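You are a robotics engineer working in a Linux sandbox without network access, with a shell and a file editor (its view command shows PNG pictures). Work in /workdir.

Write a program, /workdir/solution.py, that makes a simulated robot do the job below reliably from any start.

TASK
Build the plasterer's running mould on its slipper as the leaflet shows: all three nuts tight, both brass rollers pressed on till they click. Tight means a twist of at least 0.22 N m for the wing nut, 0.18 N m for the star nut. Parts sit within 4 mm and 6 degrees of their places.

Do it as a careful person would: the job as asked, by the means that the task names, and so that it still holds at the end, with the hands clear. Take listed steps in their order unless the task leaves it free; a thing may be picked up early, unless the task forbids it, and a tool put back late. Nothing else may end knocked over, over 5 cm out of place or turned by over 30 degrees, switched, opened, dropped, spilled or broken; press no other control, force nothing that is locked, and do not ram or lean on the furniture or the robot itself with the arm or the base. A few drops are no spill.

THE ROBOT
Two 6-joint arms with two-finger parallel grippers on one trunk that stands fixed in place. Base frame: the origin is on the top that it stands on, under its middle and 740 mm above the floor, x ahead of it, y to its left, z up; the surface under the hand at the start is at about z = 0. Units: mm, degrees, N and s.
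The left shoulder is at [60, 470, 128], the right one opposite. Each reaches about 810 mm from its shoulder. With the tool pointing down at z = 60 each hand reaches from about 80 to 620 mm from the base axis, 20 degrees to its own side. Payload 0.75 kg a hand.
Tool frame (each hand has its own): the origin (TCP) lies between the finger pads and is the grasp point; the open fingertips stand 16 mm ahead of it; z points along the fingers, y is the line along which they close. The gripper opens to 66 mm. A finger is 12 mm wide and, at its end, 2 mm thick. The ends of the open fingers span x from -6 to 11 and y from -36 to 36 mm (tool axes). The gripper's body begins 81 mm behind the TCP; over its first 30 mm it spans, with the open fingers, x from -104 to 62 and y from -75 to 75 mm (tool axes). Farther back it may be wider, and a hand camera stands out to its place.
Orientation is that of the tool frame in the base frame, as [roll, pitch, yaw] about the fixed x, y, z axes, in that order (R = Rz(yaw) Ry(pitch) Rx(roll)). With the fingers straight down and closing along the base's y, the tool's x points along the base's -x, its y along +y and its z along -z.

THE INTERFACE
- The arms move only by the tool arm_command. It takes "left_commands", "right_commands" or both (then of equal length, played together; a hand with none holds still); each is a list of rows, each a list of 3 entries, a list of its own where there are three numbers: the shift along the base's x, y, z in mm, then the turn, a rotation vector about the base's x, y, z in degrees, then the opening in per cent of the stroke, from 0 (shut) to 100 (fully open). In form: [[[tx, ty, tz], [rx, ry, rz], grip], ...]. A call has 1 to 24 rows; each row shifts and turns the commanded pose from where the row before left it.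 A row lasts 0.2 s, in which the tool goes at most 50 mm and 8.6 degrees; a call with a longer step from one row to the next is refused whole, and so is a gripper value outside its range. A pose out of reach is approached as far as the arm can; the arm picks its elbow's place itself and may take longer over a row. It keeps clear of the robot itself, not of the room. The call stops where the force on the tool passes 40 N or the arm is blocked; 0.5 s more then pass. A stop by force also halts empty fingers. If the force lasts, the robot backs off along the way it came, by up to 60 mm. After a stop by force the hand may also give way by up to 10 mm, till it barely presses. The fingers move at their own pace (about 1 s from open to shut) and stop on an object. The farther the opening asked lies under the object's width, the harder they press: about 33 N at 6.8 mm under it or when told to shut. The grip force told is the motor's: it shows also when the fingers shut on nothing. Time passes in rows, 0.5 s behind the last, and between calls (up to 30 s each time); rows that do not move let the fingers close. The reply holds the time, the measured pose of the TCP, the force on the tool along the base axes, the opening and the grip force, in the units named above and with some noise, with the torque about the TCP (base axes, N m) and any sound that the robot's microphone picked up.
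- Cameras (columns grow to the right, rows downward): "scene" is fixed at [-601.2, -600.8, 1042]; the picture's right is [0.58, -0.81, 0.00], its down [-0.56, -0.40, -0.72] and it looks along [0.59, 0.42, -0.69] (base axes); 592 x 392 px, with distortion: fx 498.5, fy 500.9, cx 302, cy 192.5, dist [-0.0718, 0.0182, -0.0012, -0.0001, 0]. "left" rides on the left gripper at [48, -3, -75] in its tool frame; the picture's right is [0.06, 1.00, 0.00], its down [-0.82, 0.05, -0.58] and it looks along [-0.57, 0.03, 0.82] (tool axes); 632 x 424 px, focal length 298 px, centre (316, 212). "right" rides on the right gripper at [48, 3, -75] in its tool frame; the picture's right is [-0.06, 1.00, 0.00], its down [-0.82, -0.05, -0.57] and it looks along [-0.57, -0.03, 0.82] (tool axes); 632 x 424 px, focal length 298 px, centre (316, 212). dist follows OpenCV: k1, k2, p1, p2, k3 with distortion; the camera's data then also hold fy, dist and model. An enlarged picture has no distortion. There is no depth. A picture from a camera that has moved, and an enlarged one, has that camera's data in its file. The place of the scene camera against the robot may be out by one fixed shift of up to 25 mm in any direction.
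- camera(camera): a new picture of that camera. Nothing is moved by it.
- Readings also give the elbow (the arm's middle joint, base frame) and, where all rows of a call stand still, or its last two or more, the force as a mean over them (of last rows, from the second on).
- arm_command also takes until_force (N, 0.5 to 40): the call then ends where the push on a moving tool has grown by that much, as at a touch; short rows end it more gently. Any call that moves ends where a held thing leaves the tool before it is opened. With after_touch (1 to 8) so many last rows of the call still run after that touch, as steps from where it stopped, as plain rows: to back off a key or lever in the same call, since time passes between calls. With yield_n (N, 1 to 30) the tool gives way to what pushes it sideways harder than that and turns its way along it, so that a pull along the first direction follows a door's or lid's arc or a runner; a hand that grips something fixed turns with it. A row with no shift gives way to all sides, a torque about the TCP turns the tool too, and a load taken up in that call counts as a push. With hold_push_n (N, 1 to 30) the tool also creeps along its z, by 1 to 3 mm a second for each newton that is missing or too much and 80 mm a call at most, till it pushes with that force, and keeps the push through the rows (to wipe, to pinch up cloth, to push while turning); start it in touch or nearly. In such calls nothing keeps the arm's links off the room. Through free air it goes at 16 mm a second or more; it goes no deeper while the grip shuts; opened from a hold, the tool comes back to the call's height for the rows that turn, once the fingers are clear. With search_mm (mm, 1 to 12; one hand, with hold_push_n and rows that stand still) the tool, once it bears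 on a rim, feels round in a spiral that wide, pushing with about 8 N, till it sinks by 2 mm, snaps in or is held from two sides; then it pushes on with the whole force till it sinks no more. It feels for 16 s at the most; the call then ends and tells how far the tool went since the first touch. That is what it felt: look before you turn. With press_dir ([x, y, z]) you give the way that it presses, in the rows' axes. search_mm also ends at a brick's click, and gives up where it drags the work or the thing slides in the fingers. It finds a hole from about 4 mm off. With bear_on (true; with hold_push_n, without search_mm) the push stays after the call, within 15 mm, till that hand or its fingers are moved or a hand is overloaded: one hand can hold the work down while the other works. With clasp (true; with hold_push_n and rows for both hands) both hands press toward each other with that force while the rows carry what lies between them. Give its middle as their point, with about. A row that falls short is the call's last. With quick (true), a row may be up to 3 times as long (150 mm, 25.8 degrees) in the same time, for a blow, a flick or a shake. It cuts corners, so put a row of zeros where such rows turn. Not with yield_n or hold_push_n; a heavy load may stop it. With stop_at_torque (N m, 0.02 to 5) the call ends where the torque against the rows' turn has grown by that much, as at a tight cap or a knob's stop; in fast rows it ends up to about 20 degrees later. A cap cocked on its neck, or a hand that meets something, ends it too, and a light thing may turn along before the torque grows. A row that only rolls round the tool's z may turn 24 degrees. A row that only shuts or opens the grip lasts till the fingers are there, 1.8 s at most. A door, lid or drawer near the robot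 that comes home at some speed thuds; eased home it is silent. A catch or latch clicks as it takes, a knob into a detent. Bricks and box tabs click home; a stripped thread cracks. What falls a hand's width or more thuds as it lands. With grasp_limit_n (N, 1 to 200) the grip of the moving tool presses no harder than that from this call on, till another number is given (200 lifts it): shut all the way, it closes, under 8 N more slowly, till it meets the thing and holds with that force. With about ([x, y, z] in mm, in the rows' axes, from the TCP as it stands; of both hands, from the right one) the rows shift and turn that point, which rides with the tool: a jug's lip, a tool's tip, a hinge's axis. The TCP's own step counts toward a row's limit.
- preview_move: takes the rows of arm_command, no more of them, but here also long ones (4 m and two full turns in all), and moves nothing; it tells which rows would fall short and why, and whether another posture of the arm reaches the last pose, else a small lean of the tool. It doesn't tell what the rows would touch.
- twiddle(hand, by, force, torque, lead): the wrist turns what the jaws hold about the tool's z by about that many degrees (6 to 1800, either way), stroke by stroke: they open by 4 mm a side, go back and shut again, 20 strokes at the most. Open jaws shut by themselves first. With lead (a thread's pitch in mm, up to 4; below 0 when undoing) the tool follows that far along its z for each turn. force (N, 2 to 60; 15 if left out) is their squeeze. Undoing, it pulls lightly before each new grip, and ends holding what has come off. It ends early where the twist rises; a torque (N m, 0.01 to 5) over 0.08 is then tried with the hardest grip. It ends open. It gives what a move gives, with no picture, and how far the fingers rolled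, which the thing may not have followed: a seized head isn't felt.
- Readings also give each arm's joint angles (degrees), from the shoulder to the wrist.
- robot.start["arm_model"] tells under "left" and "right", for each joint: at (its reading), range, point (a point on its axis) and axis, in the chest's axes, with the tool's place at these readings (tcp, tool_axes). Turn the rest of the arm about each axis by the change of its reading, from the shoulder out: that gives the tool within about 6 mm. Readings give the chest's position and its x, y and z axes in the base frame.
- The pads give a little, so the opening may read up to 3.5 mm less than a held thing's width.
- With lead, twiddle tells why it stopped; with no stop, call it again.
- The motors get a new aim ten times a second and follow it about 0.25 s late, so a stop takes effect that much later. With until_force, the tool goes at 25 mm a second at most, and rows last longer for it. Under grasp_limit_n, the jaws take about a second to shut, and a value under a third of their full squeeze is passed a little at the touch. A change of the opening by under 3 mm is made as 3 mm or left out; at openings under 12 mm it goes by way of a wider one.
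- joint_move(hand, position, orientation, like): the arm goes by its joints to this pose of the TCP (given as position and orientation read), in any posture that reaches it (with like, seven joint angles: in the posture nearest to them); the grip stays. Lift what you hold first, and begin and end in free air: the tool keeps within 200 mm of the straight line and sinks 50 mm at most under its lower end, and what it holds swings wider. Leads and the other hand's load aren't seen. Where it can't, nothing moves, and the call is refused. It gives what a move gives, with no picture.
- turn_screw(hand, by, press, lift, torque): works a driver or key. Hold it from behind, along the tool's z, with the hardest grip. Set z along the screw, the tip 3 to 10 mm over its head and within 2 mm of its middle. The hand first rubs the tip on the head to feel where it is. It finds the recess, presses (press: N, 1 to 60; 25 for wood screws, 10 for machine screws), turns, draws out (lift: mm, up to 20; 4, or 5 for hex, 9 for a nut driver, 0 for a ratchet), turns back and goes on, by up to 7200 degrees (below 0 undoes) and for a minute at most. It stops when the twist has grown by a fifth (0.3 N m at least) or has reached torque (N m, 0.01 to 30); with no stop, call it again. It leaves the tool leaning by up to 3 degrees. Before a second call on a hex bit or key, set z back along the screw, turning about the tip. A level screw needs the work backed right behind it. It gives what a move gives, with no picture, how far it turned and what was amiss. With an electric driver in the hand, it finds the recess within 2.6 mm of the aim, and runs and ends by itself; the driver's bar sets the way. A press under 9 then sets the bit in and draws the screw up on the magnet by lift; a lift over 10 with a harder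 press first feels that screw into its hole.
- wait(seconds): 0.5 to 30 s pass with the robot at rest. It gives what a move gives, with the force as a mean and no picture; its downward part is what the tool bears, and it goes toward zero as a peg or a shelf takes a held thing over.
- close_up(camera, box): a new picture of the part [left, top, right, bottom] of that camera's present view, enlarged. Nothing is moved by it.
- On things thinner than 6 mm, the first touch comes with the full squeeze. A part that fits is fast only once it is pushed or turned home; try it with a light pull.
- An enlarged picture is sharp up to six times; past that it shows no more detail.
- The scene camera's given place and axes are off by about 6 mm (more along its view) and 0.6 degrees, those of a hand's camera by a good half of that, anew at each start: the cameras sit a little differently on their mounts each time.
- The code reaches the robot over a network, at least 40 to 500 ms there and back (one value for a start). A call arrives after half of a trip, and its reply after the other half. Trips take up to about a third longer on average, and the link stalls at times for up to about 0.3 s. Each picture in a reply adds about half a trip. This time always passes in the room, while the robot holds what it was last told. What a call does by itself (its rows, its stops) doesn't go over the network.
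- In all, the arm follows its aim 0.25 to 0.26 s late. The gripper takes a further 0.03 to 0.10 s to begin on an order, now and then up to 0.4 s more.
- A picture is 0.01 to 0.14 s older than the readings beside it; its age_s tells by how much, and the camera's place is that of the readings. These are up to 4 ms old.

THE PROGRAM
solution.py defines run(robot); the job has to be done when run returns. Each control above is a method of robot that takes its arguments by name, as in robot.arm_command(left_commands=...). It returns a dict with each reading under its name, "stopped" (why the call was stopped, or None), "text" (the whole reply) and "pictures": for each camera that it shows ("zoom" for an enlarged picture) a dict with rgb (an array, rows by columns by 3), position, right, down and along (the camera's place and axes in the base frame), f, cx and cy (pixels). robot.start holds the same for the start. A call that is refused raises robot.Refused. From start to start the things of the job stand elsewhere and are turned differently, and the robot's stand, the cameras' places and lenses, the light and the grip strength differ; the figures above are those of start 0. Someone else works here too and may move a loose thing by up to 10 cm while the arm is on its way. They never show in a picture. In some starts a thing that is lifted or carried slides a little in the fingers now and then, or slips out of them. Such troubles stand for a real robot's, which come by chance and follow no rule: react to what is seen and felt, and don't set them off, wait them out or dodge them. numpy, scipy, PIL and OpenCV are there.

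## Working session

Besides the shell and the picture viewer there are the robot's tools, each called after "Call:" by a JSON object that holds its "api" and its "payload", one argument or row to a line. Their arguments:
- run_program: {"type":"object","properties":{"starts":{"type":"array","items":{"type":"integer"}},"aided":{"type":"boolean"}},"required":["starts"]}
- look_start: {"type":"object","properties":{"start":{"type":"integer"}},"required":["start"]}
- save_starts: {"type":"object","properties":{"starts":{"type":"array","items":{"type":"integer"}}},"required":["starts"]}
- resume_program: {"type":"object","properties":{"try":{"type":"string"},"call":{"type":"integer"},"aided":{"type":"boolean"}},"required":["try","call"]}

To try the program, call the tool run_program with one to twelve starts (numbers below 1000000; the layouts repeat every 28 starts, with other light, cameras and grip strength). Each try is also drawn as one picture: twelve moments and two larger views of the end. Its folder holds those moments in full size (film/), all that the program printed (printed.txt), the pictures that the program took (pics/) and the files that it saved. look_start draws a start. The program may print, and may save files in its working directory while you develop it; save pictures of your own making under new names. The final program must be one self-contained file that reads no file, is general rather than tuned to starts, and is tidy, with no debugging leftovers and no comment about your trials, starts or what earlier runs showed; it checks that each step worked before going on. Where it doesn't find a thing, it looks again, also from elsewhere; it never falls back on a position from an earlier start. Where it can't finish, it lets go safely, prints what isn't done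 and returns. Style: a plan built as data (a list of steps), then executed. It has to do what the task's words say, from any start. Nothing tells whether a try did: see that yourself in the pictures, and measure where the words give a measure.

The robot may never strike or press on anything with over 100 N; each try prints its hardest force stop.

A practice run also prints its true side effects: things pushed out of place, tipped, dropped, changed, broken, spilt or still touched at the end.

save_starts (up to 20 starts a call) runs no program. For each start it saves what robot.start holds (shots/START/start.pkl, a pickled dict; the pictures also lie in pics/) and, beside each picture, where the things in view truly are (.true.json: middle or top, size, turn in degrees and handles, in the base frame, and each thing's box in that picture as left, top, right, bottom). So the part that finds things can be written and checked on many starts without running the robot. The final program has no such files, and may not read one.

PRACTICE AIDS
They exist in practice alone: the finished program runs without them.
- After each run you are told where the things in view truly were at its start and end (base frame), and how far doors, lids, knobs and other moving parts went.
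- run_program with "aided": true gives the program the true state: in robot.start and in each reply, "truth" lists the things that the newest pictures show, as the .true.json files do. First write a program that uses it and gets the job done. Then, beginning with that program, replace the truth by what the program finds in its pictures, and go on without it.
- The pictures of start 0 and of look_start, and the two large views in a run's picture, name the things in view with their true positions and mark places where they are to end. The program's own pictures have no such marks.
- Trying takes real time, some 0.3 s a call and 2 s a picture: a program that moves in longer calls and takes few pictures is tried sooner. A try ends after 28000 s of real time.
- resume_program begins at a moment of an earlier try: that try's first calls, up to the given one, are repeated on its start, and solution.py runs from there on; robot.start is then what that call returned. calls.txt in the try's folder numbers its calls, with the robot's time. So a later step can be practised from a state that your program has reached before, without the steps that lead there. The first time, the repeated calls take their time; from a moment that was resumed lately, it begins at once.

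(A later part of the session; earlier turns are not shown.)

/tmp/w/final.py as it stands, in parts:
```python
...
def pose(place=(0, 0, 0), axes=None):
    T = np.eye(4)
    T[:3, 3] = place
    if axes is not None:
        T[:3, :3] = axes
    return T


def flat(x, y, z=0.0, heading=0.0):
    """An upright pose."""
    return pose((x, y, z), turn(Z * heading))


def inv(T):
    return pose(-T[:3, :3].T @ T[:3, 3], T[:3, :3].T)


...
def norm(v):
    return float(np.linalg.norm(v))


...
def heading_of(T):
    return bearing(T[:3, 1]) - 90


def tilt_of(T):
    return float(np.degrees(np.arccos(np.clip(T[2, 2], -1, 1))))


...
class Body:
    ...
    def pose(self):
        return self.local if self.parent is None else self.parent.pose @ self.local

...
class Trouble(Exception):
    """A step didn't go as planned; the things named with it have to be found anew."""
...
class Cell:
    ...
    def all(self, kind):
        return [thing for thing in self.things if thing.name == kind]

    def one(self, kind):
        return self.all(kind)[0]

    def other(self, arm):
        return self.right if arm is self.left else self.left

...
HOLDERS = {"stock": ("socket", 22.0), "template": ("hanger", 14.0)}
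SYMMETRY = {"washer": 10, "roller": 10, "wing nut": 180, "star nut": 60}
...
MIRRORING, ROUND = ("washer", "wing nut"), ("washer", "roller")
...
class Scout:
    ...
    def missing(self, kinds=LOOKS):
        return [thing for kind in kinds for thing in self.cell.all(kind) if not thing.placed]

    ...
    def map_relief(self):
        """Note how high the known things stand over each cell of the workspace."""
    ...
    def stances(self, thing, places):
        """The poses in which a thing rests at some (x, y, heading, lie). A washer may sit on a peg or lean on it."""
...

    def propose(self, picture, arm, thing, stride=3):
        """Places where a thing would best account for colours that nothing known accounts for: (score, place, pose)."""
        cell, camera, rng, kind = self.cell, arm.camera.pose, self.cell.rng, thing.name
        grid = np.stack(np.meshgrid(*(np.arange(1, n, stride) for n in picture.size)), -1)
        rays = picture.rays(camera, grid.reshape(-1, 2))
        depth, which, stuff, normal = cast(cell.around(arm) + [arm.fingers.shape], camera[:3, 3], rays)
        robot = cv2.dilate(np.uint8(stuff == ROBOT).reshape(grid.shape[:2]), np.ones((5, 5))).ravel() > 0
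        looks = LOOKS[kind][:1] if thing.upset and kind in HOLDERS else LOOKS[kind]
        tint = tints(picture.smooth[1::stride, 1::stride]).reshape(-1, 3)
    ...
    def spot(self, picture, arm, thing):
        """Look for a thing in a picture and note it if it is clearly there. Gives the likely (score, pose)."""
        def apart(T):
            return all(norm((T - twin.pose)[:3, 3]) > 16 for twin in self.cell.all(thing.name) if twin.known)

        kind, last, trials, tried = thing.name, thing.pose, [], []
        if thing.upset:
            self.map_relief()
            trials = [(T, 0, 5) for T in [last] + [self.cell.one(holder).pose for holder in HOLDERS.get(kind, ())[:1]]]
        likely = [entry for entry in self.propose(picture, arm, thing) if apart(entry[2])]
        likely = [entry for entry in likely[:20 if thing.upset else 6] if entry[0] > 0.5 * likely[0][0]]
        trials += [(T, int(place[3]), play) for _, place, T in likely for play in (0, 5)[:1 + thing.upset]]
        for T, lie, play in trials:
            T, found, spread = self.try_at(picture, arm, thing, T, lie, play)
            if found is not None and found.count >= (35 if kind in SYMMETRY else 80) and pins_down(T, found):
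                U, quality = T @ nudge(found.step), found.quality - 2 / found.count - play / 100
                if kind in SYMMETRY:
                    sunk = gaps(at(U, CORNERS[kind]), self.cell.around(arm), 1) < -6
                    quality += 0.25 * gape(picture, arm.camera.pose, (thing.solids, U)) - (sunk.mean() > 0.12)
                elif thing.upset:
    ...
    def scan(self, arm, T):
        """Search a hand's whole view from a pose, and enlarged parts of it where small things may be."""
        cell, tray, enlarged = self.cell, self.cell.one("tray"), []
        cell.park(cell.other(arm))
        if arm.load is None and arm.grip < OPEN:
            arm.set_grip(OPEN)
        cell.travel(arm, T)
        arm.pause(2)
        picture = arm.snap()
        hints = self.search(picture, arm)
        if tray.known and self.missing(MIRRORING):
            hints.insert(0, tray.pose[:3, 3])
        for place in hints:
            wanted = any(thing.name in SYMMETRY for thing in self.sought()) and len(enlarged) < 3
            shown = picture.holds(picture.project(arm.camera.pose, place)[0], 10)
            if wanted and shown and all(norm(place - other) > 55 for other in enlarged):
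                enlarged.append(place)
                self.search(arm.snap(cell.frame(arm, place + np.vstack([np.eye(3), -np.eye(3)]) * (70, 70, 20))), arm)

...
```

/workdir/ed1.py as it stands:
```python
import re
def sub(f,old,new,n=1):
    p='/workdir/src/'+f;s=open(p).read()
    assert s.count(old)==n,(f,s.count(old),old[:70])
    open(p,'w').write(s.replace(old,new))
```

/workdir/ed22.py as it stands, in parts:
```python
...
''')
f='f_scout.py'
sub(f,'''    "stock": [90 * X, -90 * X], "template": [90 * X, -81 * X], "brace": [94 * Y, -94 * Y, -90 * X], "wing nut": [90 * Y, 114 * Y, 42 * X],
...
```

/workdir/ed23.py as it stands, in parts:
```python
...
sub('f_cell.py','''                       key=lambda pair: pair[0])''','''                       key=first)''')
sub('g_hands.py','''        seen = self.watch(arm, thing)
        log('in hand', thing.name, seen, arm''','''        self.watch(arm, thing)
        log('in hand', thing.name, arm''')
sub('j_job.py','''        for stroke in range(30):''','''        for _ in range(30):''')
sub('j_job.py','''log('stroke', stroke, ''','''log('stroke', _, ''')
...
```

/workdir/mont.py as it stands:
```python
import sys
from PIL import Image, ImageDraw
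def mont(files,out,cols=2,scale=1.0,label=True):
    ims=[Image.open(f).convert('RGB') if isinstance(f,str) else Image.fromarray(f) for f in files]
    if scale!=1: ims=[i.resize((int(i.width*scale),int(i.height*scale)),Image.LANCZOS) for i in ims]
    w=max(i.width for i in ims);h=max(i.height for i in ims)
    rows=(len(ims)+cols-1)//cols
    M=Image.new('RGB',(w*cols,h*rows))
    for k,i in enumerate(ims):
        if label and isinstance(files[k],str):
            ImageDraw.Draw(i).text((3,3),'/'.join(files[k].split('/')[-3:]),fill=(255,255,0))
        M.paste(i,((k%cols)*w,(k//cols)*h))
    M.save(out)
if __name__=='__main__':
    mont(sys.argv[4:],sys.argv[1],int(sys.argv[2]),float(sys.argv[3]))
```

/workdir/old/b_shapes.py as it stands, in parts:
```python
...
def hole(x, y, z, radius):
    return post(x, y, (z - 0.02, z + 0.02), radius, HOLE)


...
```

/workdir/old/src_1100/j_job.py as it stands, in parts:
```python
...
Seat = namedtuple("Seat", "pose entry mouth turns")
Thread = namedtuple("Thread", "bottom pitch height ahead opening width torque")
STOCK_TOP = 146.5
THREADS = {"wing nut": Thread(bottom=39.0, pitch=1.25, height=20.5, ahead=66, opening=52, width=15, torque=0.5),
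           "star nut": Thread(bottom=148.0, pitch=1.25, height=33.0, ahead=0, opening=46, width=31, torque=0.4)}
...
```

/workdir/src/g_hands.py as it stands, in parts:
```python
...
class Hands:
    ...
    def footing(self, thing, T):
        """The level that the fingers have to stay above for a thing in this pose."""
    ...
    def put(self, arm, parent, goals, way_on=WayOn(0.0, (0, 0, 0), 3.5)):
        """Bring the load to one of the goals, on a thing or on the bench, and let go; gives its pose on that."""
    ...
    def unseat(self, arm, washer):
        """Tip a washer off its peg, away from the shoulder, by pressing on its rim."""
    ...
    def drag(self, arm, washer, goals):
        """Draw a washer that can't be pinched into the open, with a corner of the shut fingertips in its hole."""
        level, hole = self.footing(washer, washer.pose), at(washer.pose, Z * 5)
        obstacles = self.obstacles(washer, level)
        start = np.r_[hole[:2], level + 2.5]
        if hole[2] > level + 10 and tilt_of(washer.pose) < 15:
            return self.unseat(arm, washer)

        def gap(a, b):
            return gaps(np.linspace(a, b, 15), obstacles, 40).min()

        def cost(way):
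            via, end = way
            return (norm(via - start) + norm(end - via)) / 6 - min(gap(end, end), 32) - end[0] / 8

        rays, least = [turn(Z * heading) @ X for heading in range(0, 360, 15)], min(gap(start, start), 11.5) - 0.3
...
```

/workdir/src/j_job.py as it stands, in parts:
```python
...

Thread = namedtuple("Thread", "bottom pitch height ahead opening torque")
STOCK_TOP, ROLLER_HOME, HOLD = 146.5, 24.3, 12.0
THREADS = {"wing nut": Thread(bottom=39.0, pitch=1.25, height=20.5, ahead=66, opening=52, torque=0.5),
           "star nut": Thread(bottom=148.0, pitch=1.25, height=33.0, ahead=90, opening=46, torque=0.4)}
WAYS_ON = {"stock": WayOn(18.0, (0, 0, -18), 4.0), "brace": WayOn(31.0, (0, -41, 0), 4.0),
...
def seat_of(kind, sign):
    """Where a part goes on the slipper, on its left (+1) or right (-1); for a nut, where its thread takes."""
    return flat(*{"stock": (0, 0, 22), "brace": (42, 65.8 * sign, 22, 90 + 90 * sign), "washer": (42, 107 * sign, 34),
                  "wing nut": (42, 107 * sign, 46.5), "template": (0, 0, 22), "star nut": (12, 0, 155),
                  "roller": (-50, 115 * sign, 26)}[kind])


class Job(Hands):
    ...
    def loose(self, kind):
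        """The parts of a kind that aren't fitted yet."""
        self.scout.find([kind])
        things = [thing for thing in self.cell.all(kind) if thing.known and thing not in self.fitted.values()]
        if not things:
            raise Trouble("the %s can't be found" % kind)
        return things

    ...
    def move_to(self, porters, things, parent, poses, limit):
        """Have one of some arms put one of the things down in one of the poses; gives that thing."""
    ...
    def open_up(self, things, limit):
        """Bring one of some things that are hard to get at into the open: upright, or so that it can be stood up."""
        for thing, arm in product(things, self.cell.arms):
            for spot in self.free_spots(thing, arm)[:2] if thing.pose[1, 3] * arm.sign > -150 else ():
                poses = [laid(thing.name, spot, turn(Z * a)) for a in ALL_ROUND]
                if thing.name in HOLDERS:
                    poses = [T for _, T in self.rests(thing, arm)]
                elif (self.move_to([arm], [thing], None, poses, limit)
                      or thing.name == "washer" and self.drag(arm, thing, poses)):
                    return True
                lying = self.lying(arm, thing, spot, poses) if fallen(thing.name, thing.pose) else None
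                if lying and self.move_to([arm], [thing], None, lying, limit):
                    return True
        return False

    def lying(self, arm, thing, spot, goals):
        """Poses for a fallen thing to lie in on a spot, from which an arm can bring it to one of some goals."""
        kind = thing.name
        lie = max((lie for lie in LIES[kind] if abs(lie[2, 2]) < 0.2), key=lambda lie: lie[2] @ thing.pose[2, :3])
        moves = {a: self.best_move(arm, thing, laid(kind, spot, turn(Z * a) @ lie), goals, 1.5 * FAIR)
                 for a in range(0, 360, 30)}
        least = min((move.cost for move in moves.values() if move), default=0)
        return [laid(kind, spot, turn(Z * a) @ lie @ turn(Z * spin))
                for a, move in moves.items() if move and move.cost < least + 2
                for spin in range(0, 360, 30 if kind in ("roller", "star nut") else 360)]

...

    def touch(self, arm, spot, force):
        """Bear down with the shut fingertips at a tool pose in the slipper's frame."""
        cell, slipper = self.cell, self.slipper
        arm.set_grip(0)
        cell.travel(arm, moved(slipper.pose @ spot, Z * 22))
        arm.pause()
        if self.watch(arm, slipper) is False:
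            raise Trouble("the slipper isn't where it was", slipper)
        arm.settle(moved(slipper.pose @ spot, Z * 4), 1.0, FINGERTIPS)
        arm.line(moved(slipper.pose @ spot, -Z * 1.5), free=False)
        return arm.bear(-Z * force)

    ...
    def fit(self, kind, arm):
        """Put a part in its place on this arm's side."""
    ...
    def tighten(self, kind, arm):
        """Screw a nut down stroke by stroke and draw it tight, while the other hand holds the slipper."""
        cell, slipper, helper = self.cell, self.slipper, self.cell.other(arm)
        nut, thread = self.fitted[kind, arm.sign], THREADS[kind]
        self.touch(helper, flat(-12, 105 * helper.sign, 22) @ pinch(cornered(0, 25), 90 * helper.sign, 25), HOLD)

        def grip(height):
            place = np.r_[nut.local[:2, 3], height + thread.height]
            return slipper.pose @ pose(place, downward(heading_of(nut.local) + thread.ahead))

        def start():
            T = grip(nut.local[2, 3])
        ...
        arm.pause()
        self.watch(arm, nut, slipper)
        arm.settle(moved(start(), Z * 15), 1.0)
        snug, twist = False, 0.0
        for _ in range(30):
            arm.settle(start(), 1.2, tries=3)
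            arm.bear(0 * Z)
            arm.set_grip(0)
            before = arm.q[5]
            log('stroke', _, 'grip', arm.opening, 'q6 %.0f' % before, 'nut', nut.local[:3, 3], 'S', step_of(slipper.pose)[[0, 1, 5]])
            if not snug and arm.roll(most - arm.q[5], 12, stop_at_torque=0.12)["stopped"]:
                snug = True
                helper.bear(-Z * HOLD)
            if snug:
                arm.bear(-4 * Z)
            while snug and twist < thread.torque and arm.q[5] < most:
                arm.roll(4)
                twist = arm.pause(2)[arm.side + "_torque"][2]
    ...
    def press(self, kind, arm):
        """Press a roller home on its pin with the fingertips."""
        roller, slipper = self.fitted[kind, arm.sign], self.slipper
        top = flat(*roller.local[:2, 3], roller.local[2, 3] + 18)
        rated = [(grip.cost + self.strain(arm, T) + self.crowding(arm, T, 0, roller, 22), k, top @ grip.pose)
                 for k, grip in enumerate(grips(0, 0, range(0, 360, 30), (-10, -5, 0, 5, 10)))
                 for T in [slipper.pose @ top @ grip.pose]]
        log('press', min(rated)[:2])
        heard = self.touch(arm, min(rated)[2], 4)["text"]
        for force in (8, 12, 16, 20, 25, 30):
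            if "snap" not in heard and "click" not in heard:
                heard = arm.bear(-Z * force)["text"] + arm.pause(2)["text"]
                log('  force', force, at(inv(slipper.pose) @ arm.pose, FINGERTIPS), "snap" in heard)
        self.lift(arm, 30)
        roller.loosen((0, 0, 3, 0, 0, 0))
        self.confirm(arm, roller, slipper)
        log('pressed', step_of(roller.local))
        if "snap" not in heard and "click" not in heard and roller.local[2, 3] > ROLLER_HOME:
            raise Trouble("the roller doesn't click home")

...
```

```bash
cd /workdir && f(){ grep -v "  fit \|   spot\|preview\|   lower\|   q6\|stroke" runs/052_start$1/log.txt | cut -c1-170; }; f 324 | grep "roller\|TROUBLE\|LOST\|FOUND\|STEP 1[5-7]\|STEP [78]" | head -70
```

```text
[6 15s]    FOUND slipper [133.06 -64.57  -0.     0.    -0.     1.2 ]
[6 15s]    FOUND tray [  32.56 -305.02   -0.     -0.     -0.      1.15]
[6 15s]    FOUND brace [ 253.09 -275.57   -0.     -0.     -0.     -5.77]
[6 15s]    FOUND brace [ 170.7  -342.75    0.     -0.     -0.     20.07]
[7 15s]    FOUND washer [  14.73 -318.91    8.     -0.      0.     15.61]
[7 15s]    FOUND washer [   2.98 -271.15   18.      0.      0.      0.  ]
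[7 15s]    FOUND wing nut [  46.25 -264.78    8.      0.01   -0.   -178.94]
[12 65s]    FOUND leaflet [403.59  67.52   0.01   0.03   0.    -5.72]
[12 65s]    FOUND stock [193.73 196.51  22.02   0.08   0.1    1.66]
[12 65s]    FOUND star nut [115.16 253.09  -0.     0.    -0.   -66.28]
[25 112s]    FOUND template [169.79 317.61  13.96   0.09   0.2    0.47]
[26 112s]    FOUND roller [ -26.4   127.94   -0.      0.      0.   -175.25]
[27 112s]    FOUND roller [158.99 130.07  -0.     0.     0.    36.05]
[32 130s]    FOUND wing nut [  80.03 -346.45    8.     -0.     -0.    179.17]
[274 470s] STEP 7 fit washer left real 1061
[356 567s] TROUBLE the washer slipped out of the fingers
[356 567s] LOST washer [254.18 -16.88 160.64  -0.11   0.19 -24.46]
[404 685s]    FOUND washer [-18.3  130.72  15.96   0.    -0.   171.13]
[408 697s] LOST washer [-18.3  130.72  15.96   0.    -0.   171.13]
[535 1039s] TROUBLE the washer can't be found
[562 1124s] LOST roller [ -24.26  130.44    0.16    0.      0.   -175.16]
[564 1124s]    FOUND roller [-42.19  59.88  -0.     0.     0.   -21.12]
[616 1272s] TROUBLE the washer can't be found
[701 1513s] TROUBLE the washer can't be found
[784 1718s] TROUBLE the washer can't be found
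[863 1939s] TROUBLE the washer can't be found
[917 2115s]    FOUND washer [ 257.65  -11.95  146.74   -0.07    1.04 -154.64]
[935 2168s] TROUBLE the fingers missed the washer
[935 2168s] LOST washer [ 257.18  -13.21  145.57   -0.25    0.38 -154.65]
[953 2202s]    FOUND washer [ 258.65  -14.98  148.76    5.11   -4.04 -154.51]
[994 2277s] STEP 8 fit wing nut right real 3710
[1617 3302s] STEP 15 fit roller left real 6245
[1617 3302s] move roller cost 3.062610624530409 [   2.63    4.56   19.55   84.69 -146.69    8.9 ] 37.220994697671145
[1633 3332s] in hand roller 22.6 [-1.16 -0.07  0.69  0.17 -0.4  -0.16]
[1650 3354s] seated roller [-0.02  0.02 -1.09  0.12  0.03  0.01]
[1650 3354s] STEP 16 press roller left real 6327
[1666 3374s] STEP 17 fit roller right real 6362
[1666 3374s] TROUBLE the right hand can't get at the roller
[1668 3390s] TROUBLE the right hand can't get at the roller
[1670 3404s] TROUBLE the right hand can't get at the roller
[1672 3418s] TROUBLE the right hand can't get at the roller
[1674 3431s] TROUBLE the right hand can't get at the roller
[1674 3431s] TROUBLE the right hand can't get at the roller
[1674 3431s] TROUBLE the right hand can't get at the roller
[1674 3431s] TROUBLE the right hand can't get at the roller
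[1674 3431s] TROUBLE the right hand can't get at the roller
[1674 3431s] TROUBLE the right hand can't get at the roller
```

```bash
cd /workdir && for k in 'wing nut' 'star nut'; do for r in runs/052_* runs/048_* runs/038_*; do awk -v k="$k" '/STEP/{on=($0 ~ "tighten " k)} on&&/ stroke /{print $6}' $r/log.txt; done | sort -n | awk '{a[NR]=$1} END{for(i=1;i<=NR;i++) if(i<=45&&(i==1||a[i]!=a[i-1])) printf "%s ",a[i]; print "... median",a[int(NR/2)],"max",a[NR],"n",NR}'; done; ls runs/052_start326/ov | awk -F_ '$1>=866 && $1<=900'; grep -h "seated star" runs/052_*/log.txt runs/048_*/log.txt | cut -c1-90; grep "^\[89[0-9] " runs/052_start326/log.txt | cut -c1-170; python3 mont.py m.png 4 0.75 $(ls runs/052_start326/ov/* | awk -F/ '{split($4,a,"_"); if (a[1]>=872 && a[1]<=900) print}')
```

```text
14.7 ... median 14.8 max 15.0 n 896
0.0 4.6 18.1 18.6 28.1 ... median 28.3 max 35.4 n 288
0872_left.jpg
0873_left.jpg
0877_right.jpg
0885_left.jpg
0886_left.jpg
0896_left.jpg
[938 1014s] seated star nut [ 0.12 -0.14 -0.62 -0.07  0.05  0.16]
[956 1177s] seated star nut [ 0.09 -0.28  0.01  0.13 -0.08 -0.34]
[933 1488s] seated star nut [-0.09 -0.14 -0.37  0.08 -0.08 -0.31]
[912 1030s] seated star nut [-0.16  0.21 -0.65 -0.02 -0.24 -0.36]
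[1076 1172s] seated star nut [-0.45 -0.26  0.15 -0.04 -0.13 -0.48]
[1047 1166s] seated star nut [-0.14  0.11 -0.11 -0.07  0.1  -0.45]
[1515 3115s] seated star nut [ 0.08 -0.03 -0.2  -0.02  0.01  0.03]
[886 1104s] seated star nut [-0.08  0.08 -0.85 -0.06 -0.02 -0.2 ]
[873 1030s] seated star nut [-1.09 -0.3   0.81  0.24 -0.8  -0.66]
[991 1460s] seated star nut [-0.02 -0.01 -0.1  -0.09 -0.1   0.51]
[1634 1756s] seated star nut [-0.23 -0.11  0.14  0.19 -0.15 -0.54]
[930 1206s] seated star nut [-0.18  0.19 -0.47 -0.12 -0.18  0.09]
[1113 1319s] seated star nut [ 0.2   0.17 -0.76  0.    0.1   0.2 ]
[848 1256s] seated star nut [-0.08 -0.29 -0.48  0.2  -0.18  0.01]
[816 1082s] seated star nut [-0.27  0.16 -0.59 -0.11 -0.2   0.51]
[1154 1410s] seated star nut [-0.15 -0.16 -0.92  0.08  0.06 -0.31]
[1219 1318s] seated star nut [-0.35  0.15 -0.07 -0.09 -0.05  0.14]
[880 1124s] seated star nut [ 0.16 -0.12 -0.2   0.01  0.04 -0.56]
[1943 1945s] seated star nut [ 0.02  0.1  -0.57 -0.09  0.2   0.18]
[1163 1544s] seated star nut [ 0.03  0.03 -0.58  0.    0.01 -0.17]
[905 1064s] seated star nut [ 0.07  0.15  0.22 -0.28 -0.05 -0.58]
[845 1028s] seated star nut [-0.28 -0.14  0.48  0.22 -0.06  0.64]
[890 1052s] stroke 0 grip 28.6 q6 -131 nut [ 11.7    0.48 155.21] S [193.36  -1.12   0.24]
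[891 1058s] arm_command {'stop_at_torque': 0.12} stopped: None 
[892 1058s] arm_command {'stop_at_torque': 0.12} stopped: None 
[895 1064s] arm_command {} stopped: None heard: thud
[896 1064s]   fit 896 left star nut q 0.10 n 229 step [-0.98  1.64  0.23  0.01 -0.   -1.69] sd [1.19 1.14 1.67 0.28 0.28 5.02]
[896 1064s]   fit 896 left star nut q 0.09 n 232 step [-1.1   1.58  0.56  0.    0.   -2.44] sd [ 1.19  1.14  1.95  0.28  0.29 25.5 ]
[896 1064s]   fit 896 left slipper q 0.98 n 117 step [ 0.63 -0.94  0.11 -0.08 -0.02 -0.1 ] sd [1.25 1.27 1.22 0.21 0.21 0.37]
[899 1068s] stroke 1 grip 0.0 q6 -133 nut [ 11.68   0.47 154.17] S [193.64  -1.46   0.16]
```

View /workdir/m.png

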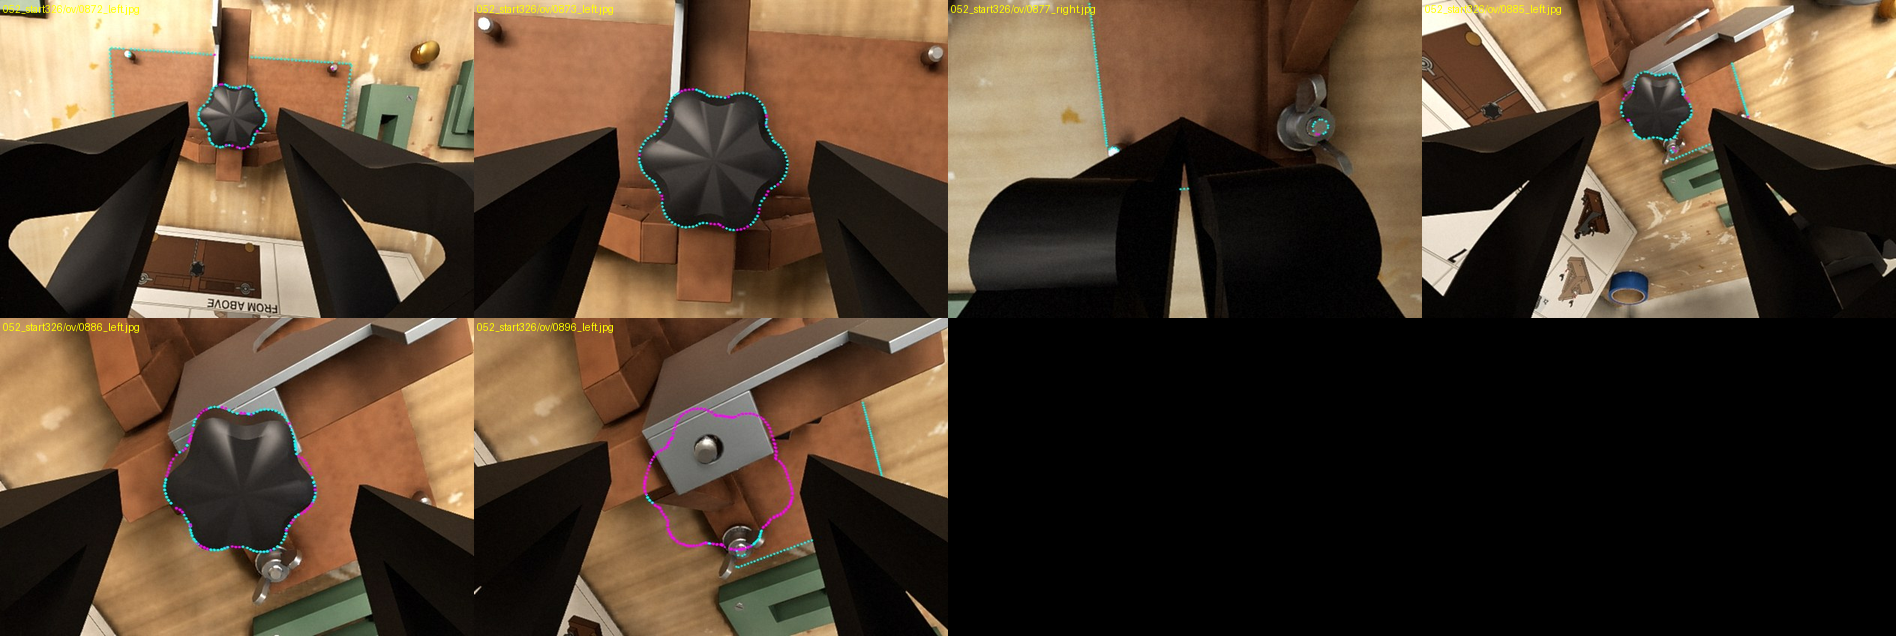

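```bash
cd /workdir && grep "^\[8[678][0-9] " runs/052_start326/log.txt | cut -c1-170 | tail -22; cat > ed24.py <<'EOF'
from ed1 import sub
f='j_job.py'
sub(f,'"bottom pitch height ahead opening torque")','"bottom pitch height ahead opening width torque")')
sub(f,'opening=52, torque','opening=52, width=15, torque')
sub(f,'opening=46, torque','opening=46, width=28, torque')
sub(f,'''    def touch(self, arm, spot, force):''','''    def part_on(self, kind, arm):
        """The part that is fitted on this arm's side. One that was lost is taken as it is found there, or fitted anew."""
        key, slipper = (kind, arm.sign), self.slipper
        if key not in self.fitted or self.fitted[key].parent is not slipper:
            self.fitted.pop(key, None)
            for thing in self.loose(kind):
                off = inv(slipper.pose @ seat_of(kind, arm.sign)) @ thing.pose
                if norm(off[:2, 3]) < 4 and -10 < off[2, 3] < 2 and tilt_of(off) < 10:
                    there = slipper.pose @ seat_of(kind, arm.sign) @ flat(0, 0, off[2, 3], heading_of(off))
                    thing.put(slipper, there, (0.3, 0.3, 2, 0.2, 0.2, 3))
                    self.fitted[key] = thing
            if key not in self.fitted:
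                self.fit(kind, arm)
        return self.fitted[key]

    def touch(self, arm, spot, force):'''.replace("The part that is fitted on this arm's side. One that was lost is taken as it is found there, or fitted anew.","The part fitted on this arm's side. One that was lost is taken as it is found there, or fitted anew."))
sub(f,'''        nut, thread = self.fitted[kind, arm.sign], THREADS[kind]''','''        nut, thread = self.part_on(kind, arm), THREADS[kind]''')
sub(f,'''        roller, slipper = self.fitted[kind, arm.sign], self.slipper''','''        roller, slipper = self.part_on(kind, arm), self.slipper''')
sub(f,'''            before = arm.q[5]
''','''            if arm.opening < thread.width - 4:
                raise Trouble("the %s isn't on its stud" % kind, nut)
            before = arm.q[5]
''')
sub(f,'''                elif (self.move_to([arm], [thing], None, poses, limit)
                      or thing.name == "washer" and self.drag(arm, thing, poses)):
                    return True
''','''                elif self.move_to([arm], [thing], None, poses, limit):
                    return True
                elif thing.name == "washer" and self.work_free(arm, thing, poses, limit):
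                    return True
''')
sub(f,'''    def lying(self, arm''','''    def work_free(self, arm, washer, goals, limit):
        """Move a washer without pinching it. It is tipped off a peg, or drawn from a steep lean, only as a last resort."""
        tilt, height = tilt_of(washer.pose), washer.pose[2, 3] - self.footing(washer, washer.pose)
        on_peg = tilt < 15 and height > 5
        if (on_peg or tilt > 43) and limit < np.inf:
            return False
        return self.unseat(arm, washer) if on_peg else self.drag(arm, washer, goals)

    def lying(self, arm'''.replace("It is tipped off a peg, or drawn from a steep lean, only as a last resort.","Off a peg, or out of a steep lean, only as a last resort."))
sub('g_hands.py','''        if hole[2] > level + 10 and tilt_of(washer.pose) < 15:
            return self.unseat(arm, washer)
''','')
f='f_scout.py'
sub(f,'''            return all(norm((T - twin.pose)[:3, 3]) > 16 for twin in self.cell.all(thing.name) if twin.known)
''','''            return (all(norm((T - twin.pose)[:3, 3]) > 16 for twin in self.cell.all(kind) if twin.known)
                    and all(norm((T - other.pose)[:2, 3]) > 12 for other in small))
''')
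sub(f,'''        kind, last, trials, tried = thing.name, thing.pose, [], []
''','''        kind, last, trials, tried = thing.name, thing.pose, [], []
        small = [other for other in self.cell.things
                 if kind in SYMMETRY and other.name in SYMMETRY and other.known and other.parent is None]
''')
sub(f,'''            trials = [(T, 0, 5) for T in [last] + [self.cell.one(holder).pose for holder in HOLDERS.get(kind, ())[:1]]]
''','''            trials = [(T, 0, 5) for T in [last] + [self.cell.one(holder).pose for holder in HOLDERS.get(kind, ())[:1]]]
            if kind in SYMMETRY:
                trials.append((self.beneath(thing), 0, 5))
''')
sub(f,'''    def propose(self, picture''','''    def beneath(self, thing):
        """The pose in which a thing would rest if it had dropped straight down from where it was last."""
        self.map_relief()
        return self.stances(thing, np.array([[*thing.pose[:2, 3], heading_of(thing.pose), 0]]))[0]

    def propose(self, picture''')
sub(f,'''        if tray.known and self.missing(MIRRORING):
            hints.insert(0, tray.pose[:3, 3])
''','''        if tray.known and self.missing(MIRRORING):
            hints.insert(0, tray.pose[:3, 3])
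        hints = [self.beneath(thing)[:3, 3] for thing in self.missing(SYMMETRY) if thing.upset] + hints
''')
EOF
python3 ed24.py; python3 fin.py /tmp/w/final.py; grep -n "FOUND washer \[ 257" -B400 runs/052_start324/log.txt | grep "spot washer" | grep " 14[0-9]\.[0-9]* " | cut -c1-150 | tail -5;  grep "spot washer" runs/052_start324/log.txt | awk '/ 2[45][0-9]\.[0-9]+ +-[0-9]+\.[0-9]+ +1[456][0-9]\./' | cut -c1-150 | head -20
```

```text
[860 1015s]   fit 860 left slipper q 0.98 n 225 step [-0.16 -0.02 -2.07 -0.01  0.01  0.03] sd [0.24 0.19 1.15 0.09 0.1  0.1 ]
[860 1015s]   fit 860 left star nut q 0.95 n 242 step [-0.01 -0.01  0.71 -0.02  0.02 -0.01] sd [0.45 0.46 1.62 0.99 0.99 0.22]
[862 1019s]   fit 862 left stock q 0.78 n 130 step [-0.34  0.76 -1.64 -0.05 -0.02  0.09] sd [0.38 0.39 1.09 0.11 0.11 0.11]
[862 1019s]   fit 862 left template q 0.97 n 66 step [-0.74 -0.3   3.66  0.1  -0.57 -1.02] sd [0.42 0.4  1.41 0.23 0.23 0.51]
[862 1019s]   fit 862 left star nut q 0.88 n 242 step [-0.02 -0.03  0.82  0.02 -0.05 -0.01] sd [0.45 0.46 1.62 0.99 0.99 0.22]
[862 1019s]   fit 862 left slipper q 0.99 n 228 step [ 0.18 -0.44 -1.1  -0.12 -0.03  0.  ] sd [0.31 0.29 1.09 0.11 0.11 0.09]
[866 1024s]    aligned 0 [ 0.09 -0.26  9.29 -0.06  0.06 -0.17]
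[867 1026s]    lower [-0.16  0.57  3.47  0.11  0.12 -0.07]
[868 1026s]    lower [-0.62  0.8   1.77  0.01 -0.06 -0.14]
[869 1027s]    lower [-0.47 -0.02  1.43 -0.19 -0.06 -0.06]
[872 1030s]   fit 872 left slipper q 0.99 n 179 step [-0.12 -0.13 -0.69 -0.01  0.01  0.01] sd [0.74 0.74 1.16 0.12 0.13 0.32]
[872 1030s]   fit 872 left star nut q 0.87 n 233 step [-1.89 -0.44  1.52  0.27 -0.98 -0.62] sd [0.52 0.55 2.43 0.51 0.51 1.5 ]
[873 1030s]   fit 873 left star nut q 0.88 n 238 step [-0.07 -0.08  1.27  0.04 -0.06 -0.03] sd [0.26 0.26 2.21 0.45 0.45 0.44]
[873 1030s] seated star nut [-1.09 -0.3   0.81  0.24 -0.8  -0.66]
[873 1030s] CHECKPOINT 14
[873 1030s] STEP 14 tighten star nut left real 2408
[877 1037s]   fit 877 right slipper q 0.98 n 120 step [ 1.03 -1.29  0.31 -0.07 -0.01  0.08] sd [1.15 1.14 1.08 0.23 0.23 0.28]
[881 1041s] window -168 168
[885 1046s]   fit 885 left slipper q 0.96 n 74 step [ 0.36 -0.4  -0.38 -0.06 -0.04 -0.1 ] sd [1.   1.   1.22 0.18 0.19 0.19]
[885 1046s]   fit 885 left star nut q 0.86 n 192 step [-1.93  0.49  2.65 -0.19 -0.43  0.26] sd [0.56 0.8  1.83 0.25 0.25 0.52]
[886 1046s]   fit 886 left star nut q 0.72 n 243 step [-0.04 -0.75  2.39  0.03 -0.1   0.09] sd [0.2  0.64 1.8  0.22 0.23 0.36]
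[886 1046s]   fit 886 left star nut q 0.75 n 240 step [-0.03 -0.71  2.39  0.09 -0.18  0.43] sd [3.01 3.07 1.83 0.37 0.38 4.02]
long [] lines 2539
7124-[917 2115s]    spot washer lie 0 0 [ 271.68  -20.66  145.46   -0.     -0.   -154.62] q 0.29 n 71 [-13.9    2.39  -6.71  -0.01  -0.     0.  ]
7125-[917 2115s]    spot washer lie 0 5 [ 257.7   -11.86  146.83    0.06    1.18 -154.63] q 0.91 n 47 [ 0.14  0.12 -0.17  0.08 -0.11 -0.01]
7140-[917 2115s]    spot washer lie 0 0 [ 272.66  -26.55  145.43   -0.     -0.   -156.33] q 0.28 n 68 [-14.12  -6.75  -1.4   -0.    -0.    -0.01]
7141-[917 2115s]    spot washer lie 0 5 [ 272.66  -26.55  145.43   -0.     -0.   -156.33] q 0.33 n 75 [-13.84 -10.14   4.08  -1.56  -3.24  -0.01]
[917 2115s]    spot washer lie 0 5 [ 257.7   -11.86  146.83    0.06    1.18 -154.63] q 0.91 n 47 [ 0.14  0.12 -0.17  0.08 -0.11 -0.01]
[941 2178s]    spot washer lie 0 5 [ 257.18  -13.21  145.57   -0.25    0.38 -154.65] None None
[942 2178s]    spot washer lie 0 5 [ 257.18  -13.21  145.57   -0.25    0.38 -154.65] None None
[945 2187s]    spot washer lie 0 5 [ 257.18  -13.21  145.57   -0.25    0.38 -154.65] q 1.00 n 13 [ 0.8   1.6  -1.97  0.08 -0.38 -0.  ]
[946 2187s]    spot washer lie 0 5 [ 257.18  -13.21  145.57   -0.25    0.38 -154.65] None None
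[947 2187s]    spot washer lie 0 5 [ 257.18  -13.21  145.57   -0.25    0.38 -154.65] None None
[951 2202s]    spot washer lie 0 5 [ 257.18  -13.21  145.57   -0.25    0.38 -154.65] q 0.95 n 21 [-0.24  1.56  4.03  4.98  0.84 -0.01]
[952 2202s]    spot washer lie 0 5 [ 257.18  -13.21  145.57   -0.25    0.38 -154.65] None None
[953 2202s]    spot washer lie 0 5 [ 258.57  -14.79  148.48    5.19   -3.58 -154.54] q 0.93 n 70 [-0.    0.33  0.5   0.31 -0.13  0.03]
```

```bash
cd /workdir && ls && ls src && wc -l src/* && cat fin.py && cat dry.py
```

```text
__pycache__
a.log
an1.py
an2.pkl
an2.py
an3.pkl
an3.py
an4.py
batch.py
bound.pkl
col0.pkl
col1.pkl
d1.txt
d2.txt
dev.py
dev2.py
devhooks.py
dropidx.pkl
drops.py
dry.py
dry2.py
dry3.py
ed1.py
ed10.py
ed11.py
ed12.py
ed13.py
ed14.py
ed15.py
ed16.py
ed17.py
ed18.py
ed19.py
ed2.py
ed20.py
ed21.py
ed22.py
ed23.py
ed24.py
ed3.py
ed4.py
ed5.py
ed6.py
ed7.py
ed8.py
ed9.py
em.pkl
em0.py
em1.py
ev.sh
ev2.sh
exp1.py
exp10.py
exp2.py
exp3.py
exp4.py
exp5.py
exp6.py
exp7.py
exp8.py
exp9.py
fin.py
fit.pkl
fr.py
held.py
ins.py
lay.py
lg.sh
lib0.py
lib1.py
m.png
m1.png
m2.png
m3.png
mk.sh
mont.py
o0.txt
o1.txt
o2.txt
off.py
old
ov.py
p1.txt
p2.txt
p4.txt
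p9.txt
par.pkl
pics
plot.py
prep.py
probe1.py
prof.py
reg.py
resume.txt
runs
s.log
self.pkl
sf.py
sf2.log
sf2.py
shapefit.py
shots
solution.py
src
starD.pkl
start0
sv.py
t1.py
t10.py
t11.py
t12.py
t13.py
t14.py
t15.py
t16.py
t17.py
t18.py
t19.py
t2.py
t20.py
t21.py
t22.py
t23.py
t24.py
t25.py
t26.py
t27.py
t28.py
t29.py
t3.py
t30.py
t31.py
t32.py
t33.py
t34.py
t35.py
t36.py
t37.py
t38.py
t39.py
t4.py
t40.py
t41.py
t42.py
t43.py
t44.py
t45.py
t46.py
t47.py
t48.py
t49.py
t5.py
t50.py
t51.py
t52.py
t6.py
t60.py
t61.py
t62.py
t63.py
t64.py
t65.py
t66.py
t67.py
t68.py
t69.py
t7.py
t70.py
t71.py
t72.py
t73.py
t74.py
t75.py
t76.py
t77.py
t78.py
t8.py
t9.py
v
w.log
wide.py
wrapit.py
a_geom.py
b_shapes.py
c_sight.py
d_belief.py
e_arm.py
f_cell.py
f_scout.py
g_hands.py
j_job.py
   154 src/a_geom.py
   224 src/b_shapes.py
   228 src/c_sight.py
    96 src/d_belief.py
   236 src/e_arm.py
   262 src/f_cell.py
   403 src/f_scout.py
   528 src/g_hands.py
   429 src/j_job.py
  2560 total
import ast,glob,re,sys,builtins
src=''.join(open(f).read() for f in sorted(glob.glob('/workdir/src/*.py')))
src=''.join(l for l in src.splitlines(True) if not l.strip().startswith('log('))
tree=ast.parse(src);compile(src,'solution.py','exec')
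# unused names
loads=[n.id for n in ast.walk(tree) if isinstance(n,ast.Name) and isinstance(n.ctx,ast.Load)]+[n.attr for n in ast.walk(tree) if isinstance(n,ast.Attribute) and isinstance(n.ctx,ast.Load)]
strs=[n.value for n in ast.walk(tree) if isinstance(n,ast.Constant) and isinstance(n.value,str)]
defined=set(dir(builtins))
for n in ast.walk(tree):
    if isinstance(n,(ast.FunctionDef,ast.ClassDef)):
        defined.add(n.name)
        if n.name not in loads+strs and not n.name.startswith('__') and n.name!='run': print('unused def',n.name)
    if isinstance(n,ast.alias): defined.add(n.asname or n.name); (n.asname or n.name) in loads or print('unused import',n.name)
    if isinstance(n,ast.arg): defined.add(n.arg)
    if isinstance(n,ast.ExceptHandler) and n.name: defined.add(n.name)
    if isinstance(n,ast.Name) and isinstance(n.ctx,ast.Store): defined.add(n.id); n.id in loads+['_'] or print('unused name',n.id,n.lineno)
    if isinstance(n,ast.Attribute) and isinstance(n.ctx,ast.Store) and n.attr not in loads+strs: print('unused attr',n.attr,n.lineno)
    if isinstance(n,ast.FunctionDef):
        L={m.id for m in ast.walk(n) if isinstance(m,ast.Name) and isinstance(m.ctx,ast.Load)}
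        for m in ast.walk(n):
            if isinstance(m,ast.Name) and isinstance(m.ctx,ast.Store) and m.id not in L and m.id!='_': print('unused local',n.name,m.id)
        for a in n.args.args:
            if a.arg not in L and a.arg not in('self','kind','arm'): print('unused arg',n.name,a.arg)
for n in ast.walk(tree):
    if isinstance(n,ast.Name) and n.id not in defined: print('UNDEFINED',n.id,n.lineno)
print('long',[(k+1,len(l)) for k,l in enumerate(src.split('\n')) if len(l)>120],'lines',src.count('\n'))
open(sys.argv[1] if len(sys.argv)>1 else '/workdir/solution.py','w').write(src)
# dry run of the plan with an ideal robot and no pictures: dry.py layout... (>=100: random layouts)
exec(open('off.py').read())
import time,traceback,copy
src=open('/workdir/devhooks.py').read();exec(src[src.index('def from_truth'):src.index('def checkpoint')],globals())
V=os.environ.get('V')
def log(*a):
    if V or a[0] in('move','shift','drag','TROUBLE','press','window'):
        if a[0]=='move': OUT.append('%s %.1f'%(a[1][:4],a[3]))
        elif a[0]=='shift': OUT.append('[%s %s>%d,%d,%d %.1f]'%(a[1][0],a[2][:4],*a[3],a[5]))
        elif a[0]=='drag': OUT.append('[DRAG %d,%d>%d,%d>%d,%d %.0f %.1f]'%(*a[1][:2],*a[2][:2],*a[3][:2],a[4],a[5]))
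        elif a[0]=='TROUBLE': OUT.append('!!%s'%a[1])
        elif a[0]=='press': OUT.append('press %.1f'%a[1][0])
        elif a[0]=='window': OUT.append('w%d'%(a[2]-a[1]))
        if V: print(*a)
class Refused(Exception): pass
LIM=float(os.environ.get('LIM',5.5))
_s=open('t33.py').read();exec(_s[_s.index('Ts,op='):_s.index("if __name__")].replace(';print((al/np.diag(Ki)).std())',''))
NP=[0]
def reaches(s,a,T,m=1.5):
    q=a.joints(T);sp=a.spare(q,a.opening)
    if sp>16.5+m: return True
    NP[0]+=1
    if a.side=='right':
        U=forward(sh,q)[0];f,r=feat(U,a.opening);k=np.exp(-((F-f)**2).sum(-1)/2/l**2)*400
        if np.sqrt(max(400-k@Ki@k,0))<6 and U[2,3]<45: return margin(U,a.opening)>m
    return sp>LIM+m-1.5
Cell.reaches=reaches
Cell.look=lambda s,arm,things,points=None,slacks={}: {t:True for t in things if t.known}
Cell.fit=lambda *a,**k: True
Scout.find=lambda s,*a,**k: [setattr(t,"placed",True) for t in s.cell.things if t.upset]
Scout.survey=lambda s: [s.cell.park(a) for a in s.cell.arms]
def follow(s,path,pace=30,free=True,**o):
    s.q=np.array(path[-1]);s.aim=s.q.copy();s.read=forward(s.shoulder,s.q)[0];return {'stopped':None,'text':'snap',s.side+'_force':[0,0,0]}
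Arm.follow=follow
Arm.pause=lambda s,*a,**k: {'stopped':None,'text':'',s.side+'_torque':[0,0,.6]}
def set_grip(s,w,**k):
    s.grip=w;s.opening=w or getattr(s,'expect',0);s.expect=0;s.fingers.solids=finger_shape(s.opening)
Arm.set_grip=set_grip
def roll(s,by,rate=0,**k):
    s.follow([s.q+np.eye(6)[5]*(2 if k else by)]);return dict(stopped=True)
Arm.roll=roll
_ap=Hands.approach
def ap(s,arm,thing,local,opening):
    _ap(s,arm,thing,local,opening);arm.expect=[g.width for g in GRIPS[thing.name]+RIGHTING.get(thing.name,[]) if g.pose is local][0] if opening else 0
Hands.approach=ap
_t=Job.tighten
def tighten(s,kind,arm):
    n=s.fitted[kind,arm.sign];n.local[2,3]=THREADS[kind].bottom;_t(s,kind,arm)
Job.tighten=tighten
TR=[json.load(open(f'/workdir/shots/{s}/pics/000_scene.true.json'))['things'] for s in range(26)]
for s in range(26):
    for k in ('left','right'):
        for t in json.load(open(f'/workdir/shots/{s}/pics/000_{k}.true.json'))['things']:
            if not any(u['name']==t['name'] and u['centre']==t['centre'] for u in TR[s]): TR[s].append(t)
    if sum('washer' in t['name'] for t in TR[s])<2: TR[s].append(dict(name='washer',centre=[12,-340,21],yaw=0,tilt=0))
print=lambda *a,_p=print,**k: None if len(a)==1 and not V else _p(*a,**k)
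def layout(s):
    class Rb: start=pickle.load(open(f'/workdir/shots/0/start.pkl','rb'))
    Rb.Refused=Refused
    r=np.random.default_rng(s)
    while True:
        c=Cell(Rb)
        if s<100: from_truth(c,TR[s]);return c
        d=[]
        for names in (('slipper',),('leaflet',),('brace',),('washer',),('wing',),('roller',),('star',)):
            d+=[copy.deepcopy(t) for t in TR[r.integers(26)] if any(n in t['name'] for n in names)]
        for t in d:
            if 'washer' in t['name']:
                if t['centre'][2]<20:
                    peg=np.array([12,-260 if t['centre'][1]>-300 else -340]);v=np.array(t['centre'][:2])-peg;a=r.uniform(0,6.28)
                    if norm(v)<24: t['centre'][:2]=list(peg+norm(v)*np.array([np.cos(a),np.sin(a)]))
            elif 'leaflet' not in t['name'] and 'slipper' not in t['name']:
                t['centre'][:2]=list(np.array(t['centre'][:2])+r.normal(size=2)*(4 if 'wing' in t['name'] else 12));t['yaw']+=r.normal()*8
        from_truth(c,d)
        ok=all(gaps(at(t.pose,SKINS[t.name])+Z*.5*0,[u.shape for u in c.things if u.known and u is not t and (u.name!='tray' or t.name not in MIRRORING)]+[TRUNK],10).min()>(1 if t.name in MIRRORING else 8)
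               for t in c.things if t.known and t.name in PAIRED+('star nut','slipper'))
        if ok: return c
if __name__=='__main__':
  for s in map(int,sys.argv[1:]):
    NP[0]=0;OUT=[];t0=time.time();c=layout(s);J=Job(c)
    for t in c.things:
        if not t.known: OUT.append('nt:'+t.name)
    try:
        for n,step in enumerate(PLAN):
            if V: print('STEP',step)
            if not J.attempt(*step): OUT.append('FAILED %s'%(step,));break
    except Exception: OUT.append(traceback.format_exc())
    print(s,'%.0fs'%(time.time()-t0),'np',NP[0],' '.join(OUT),flush=True)
```

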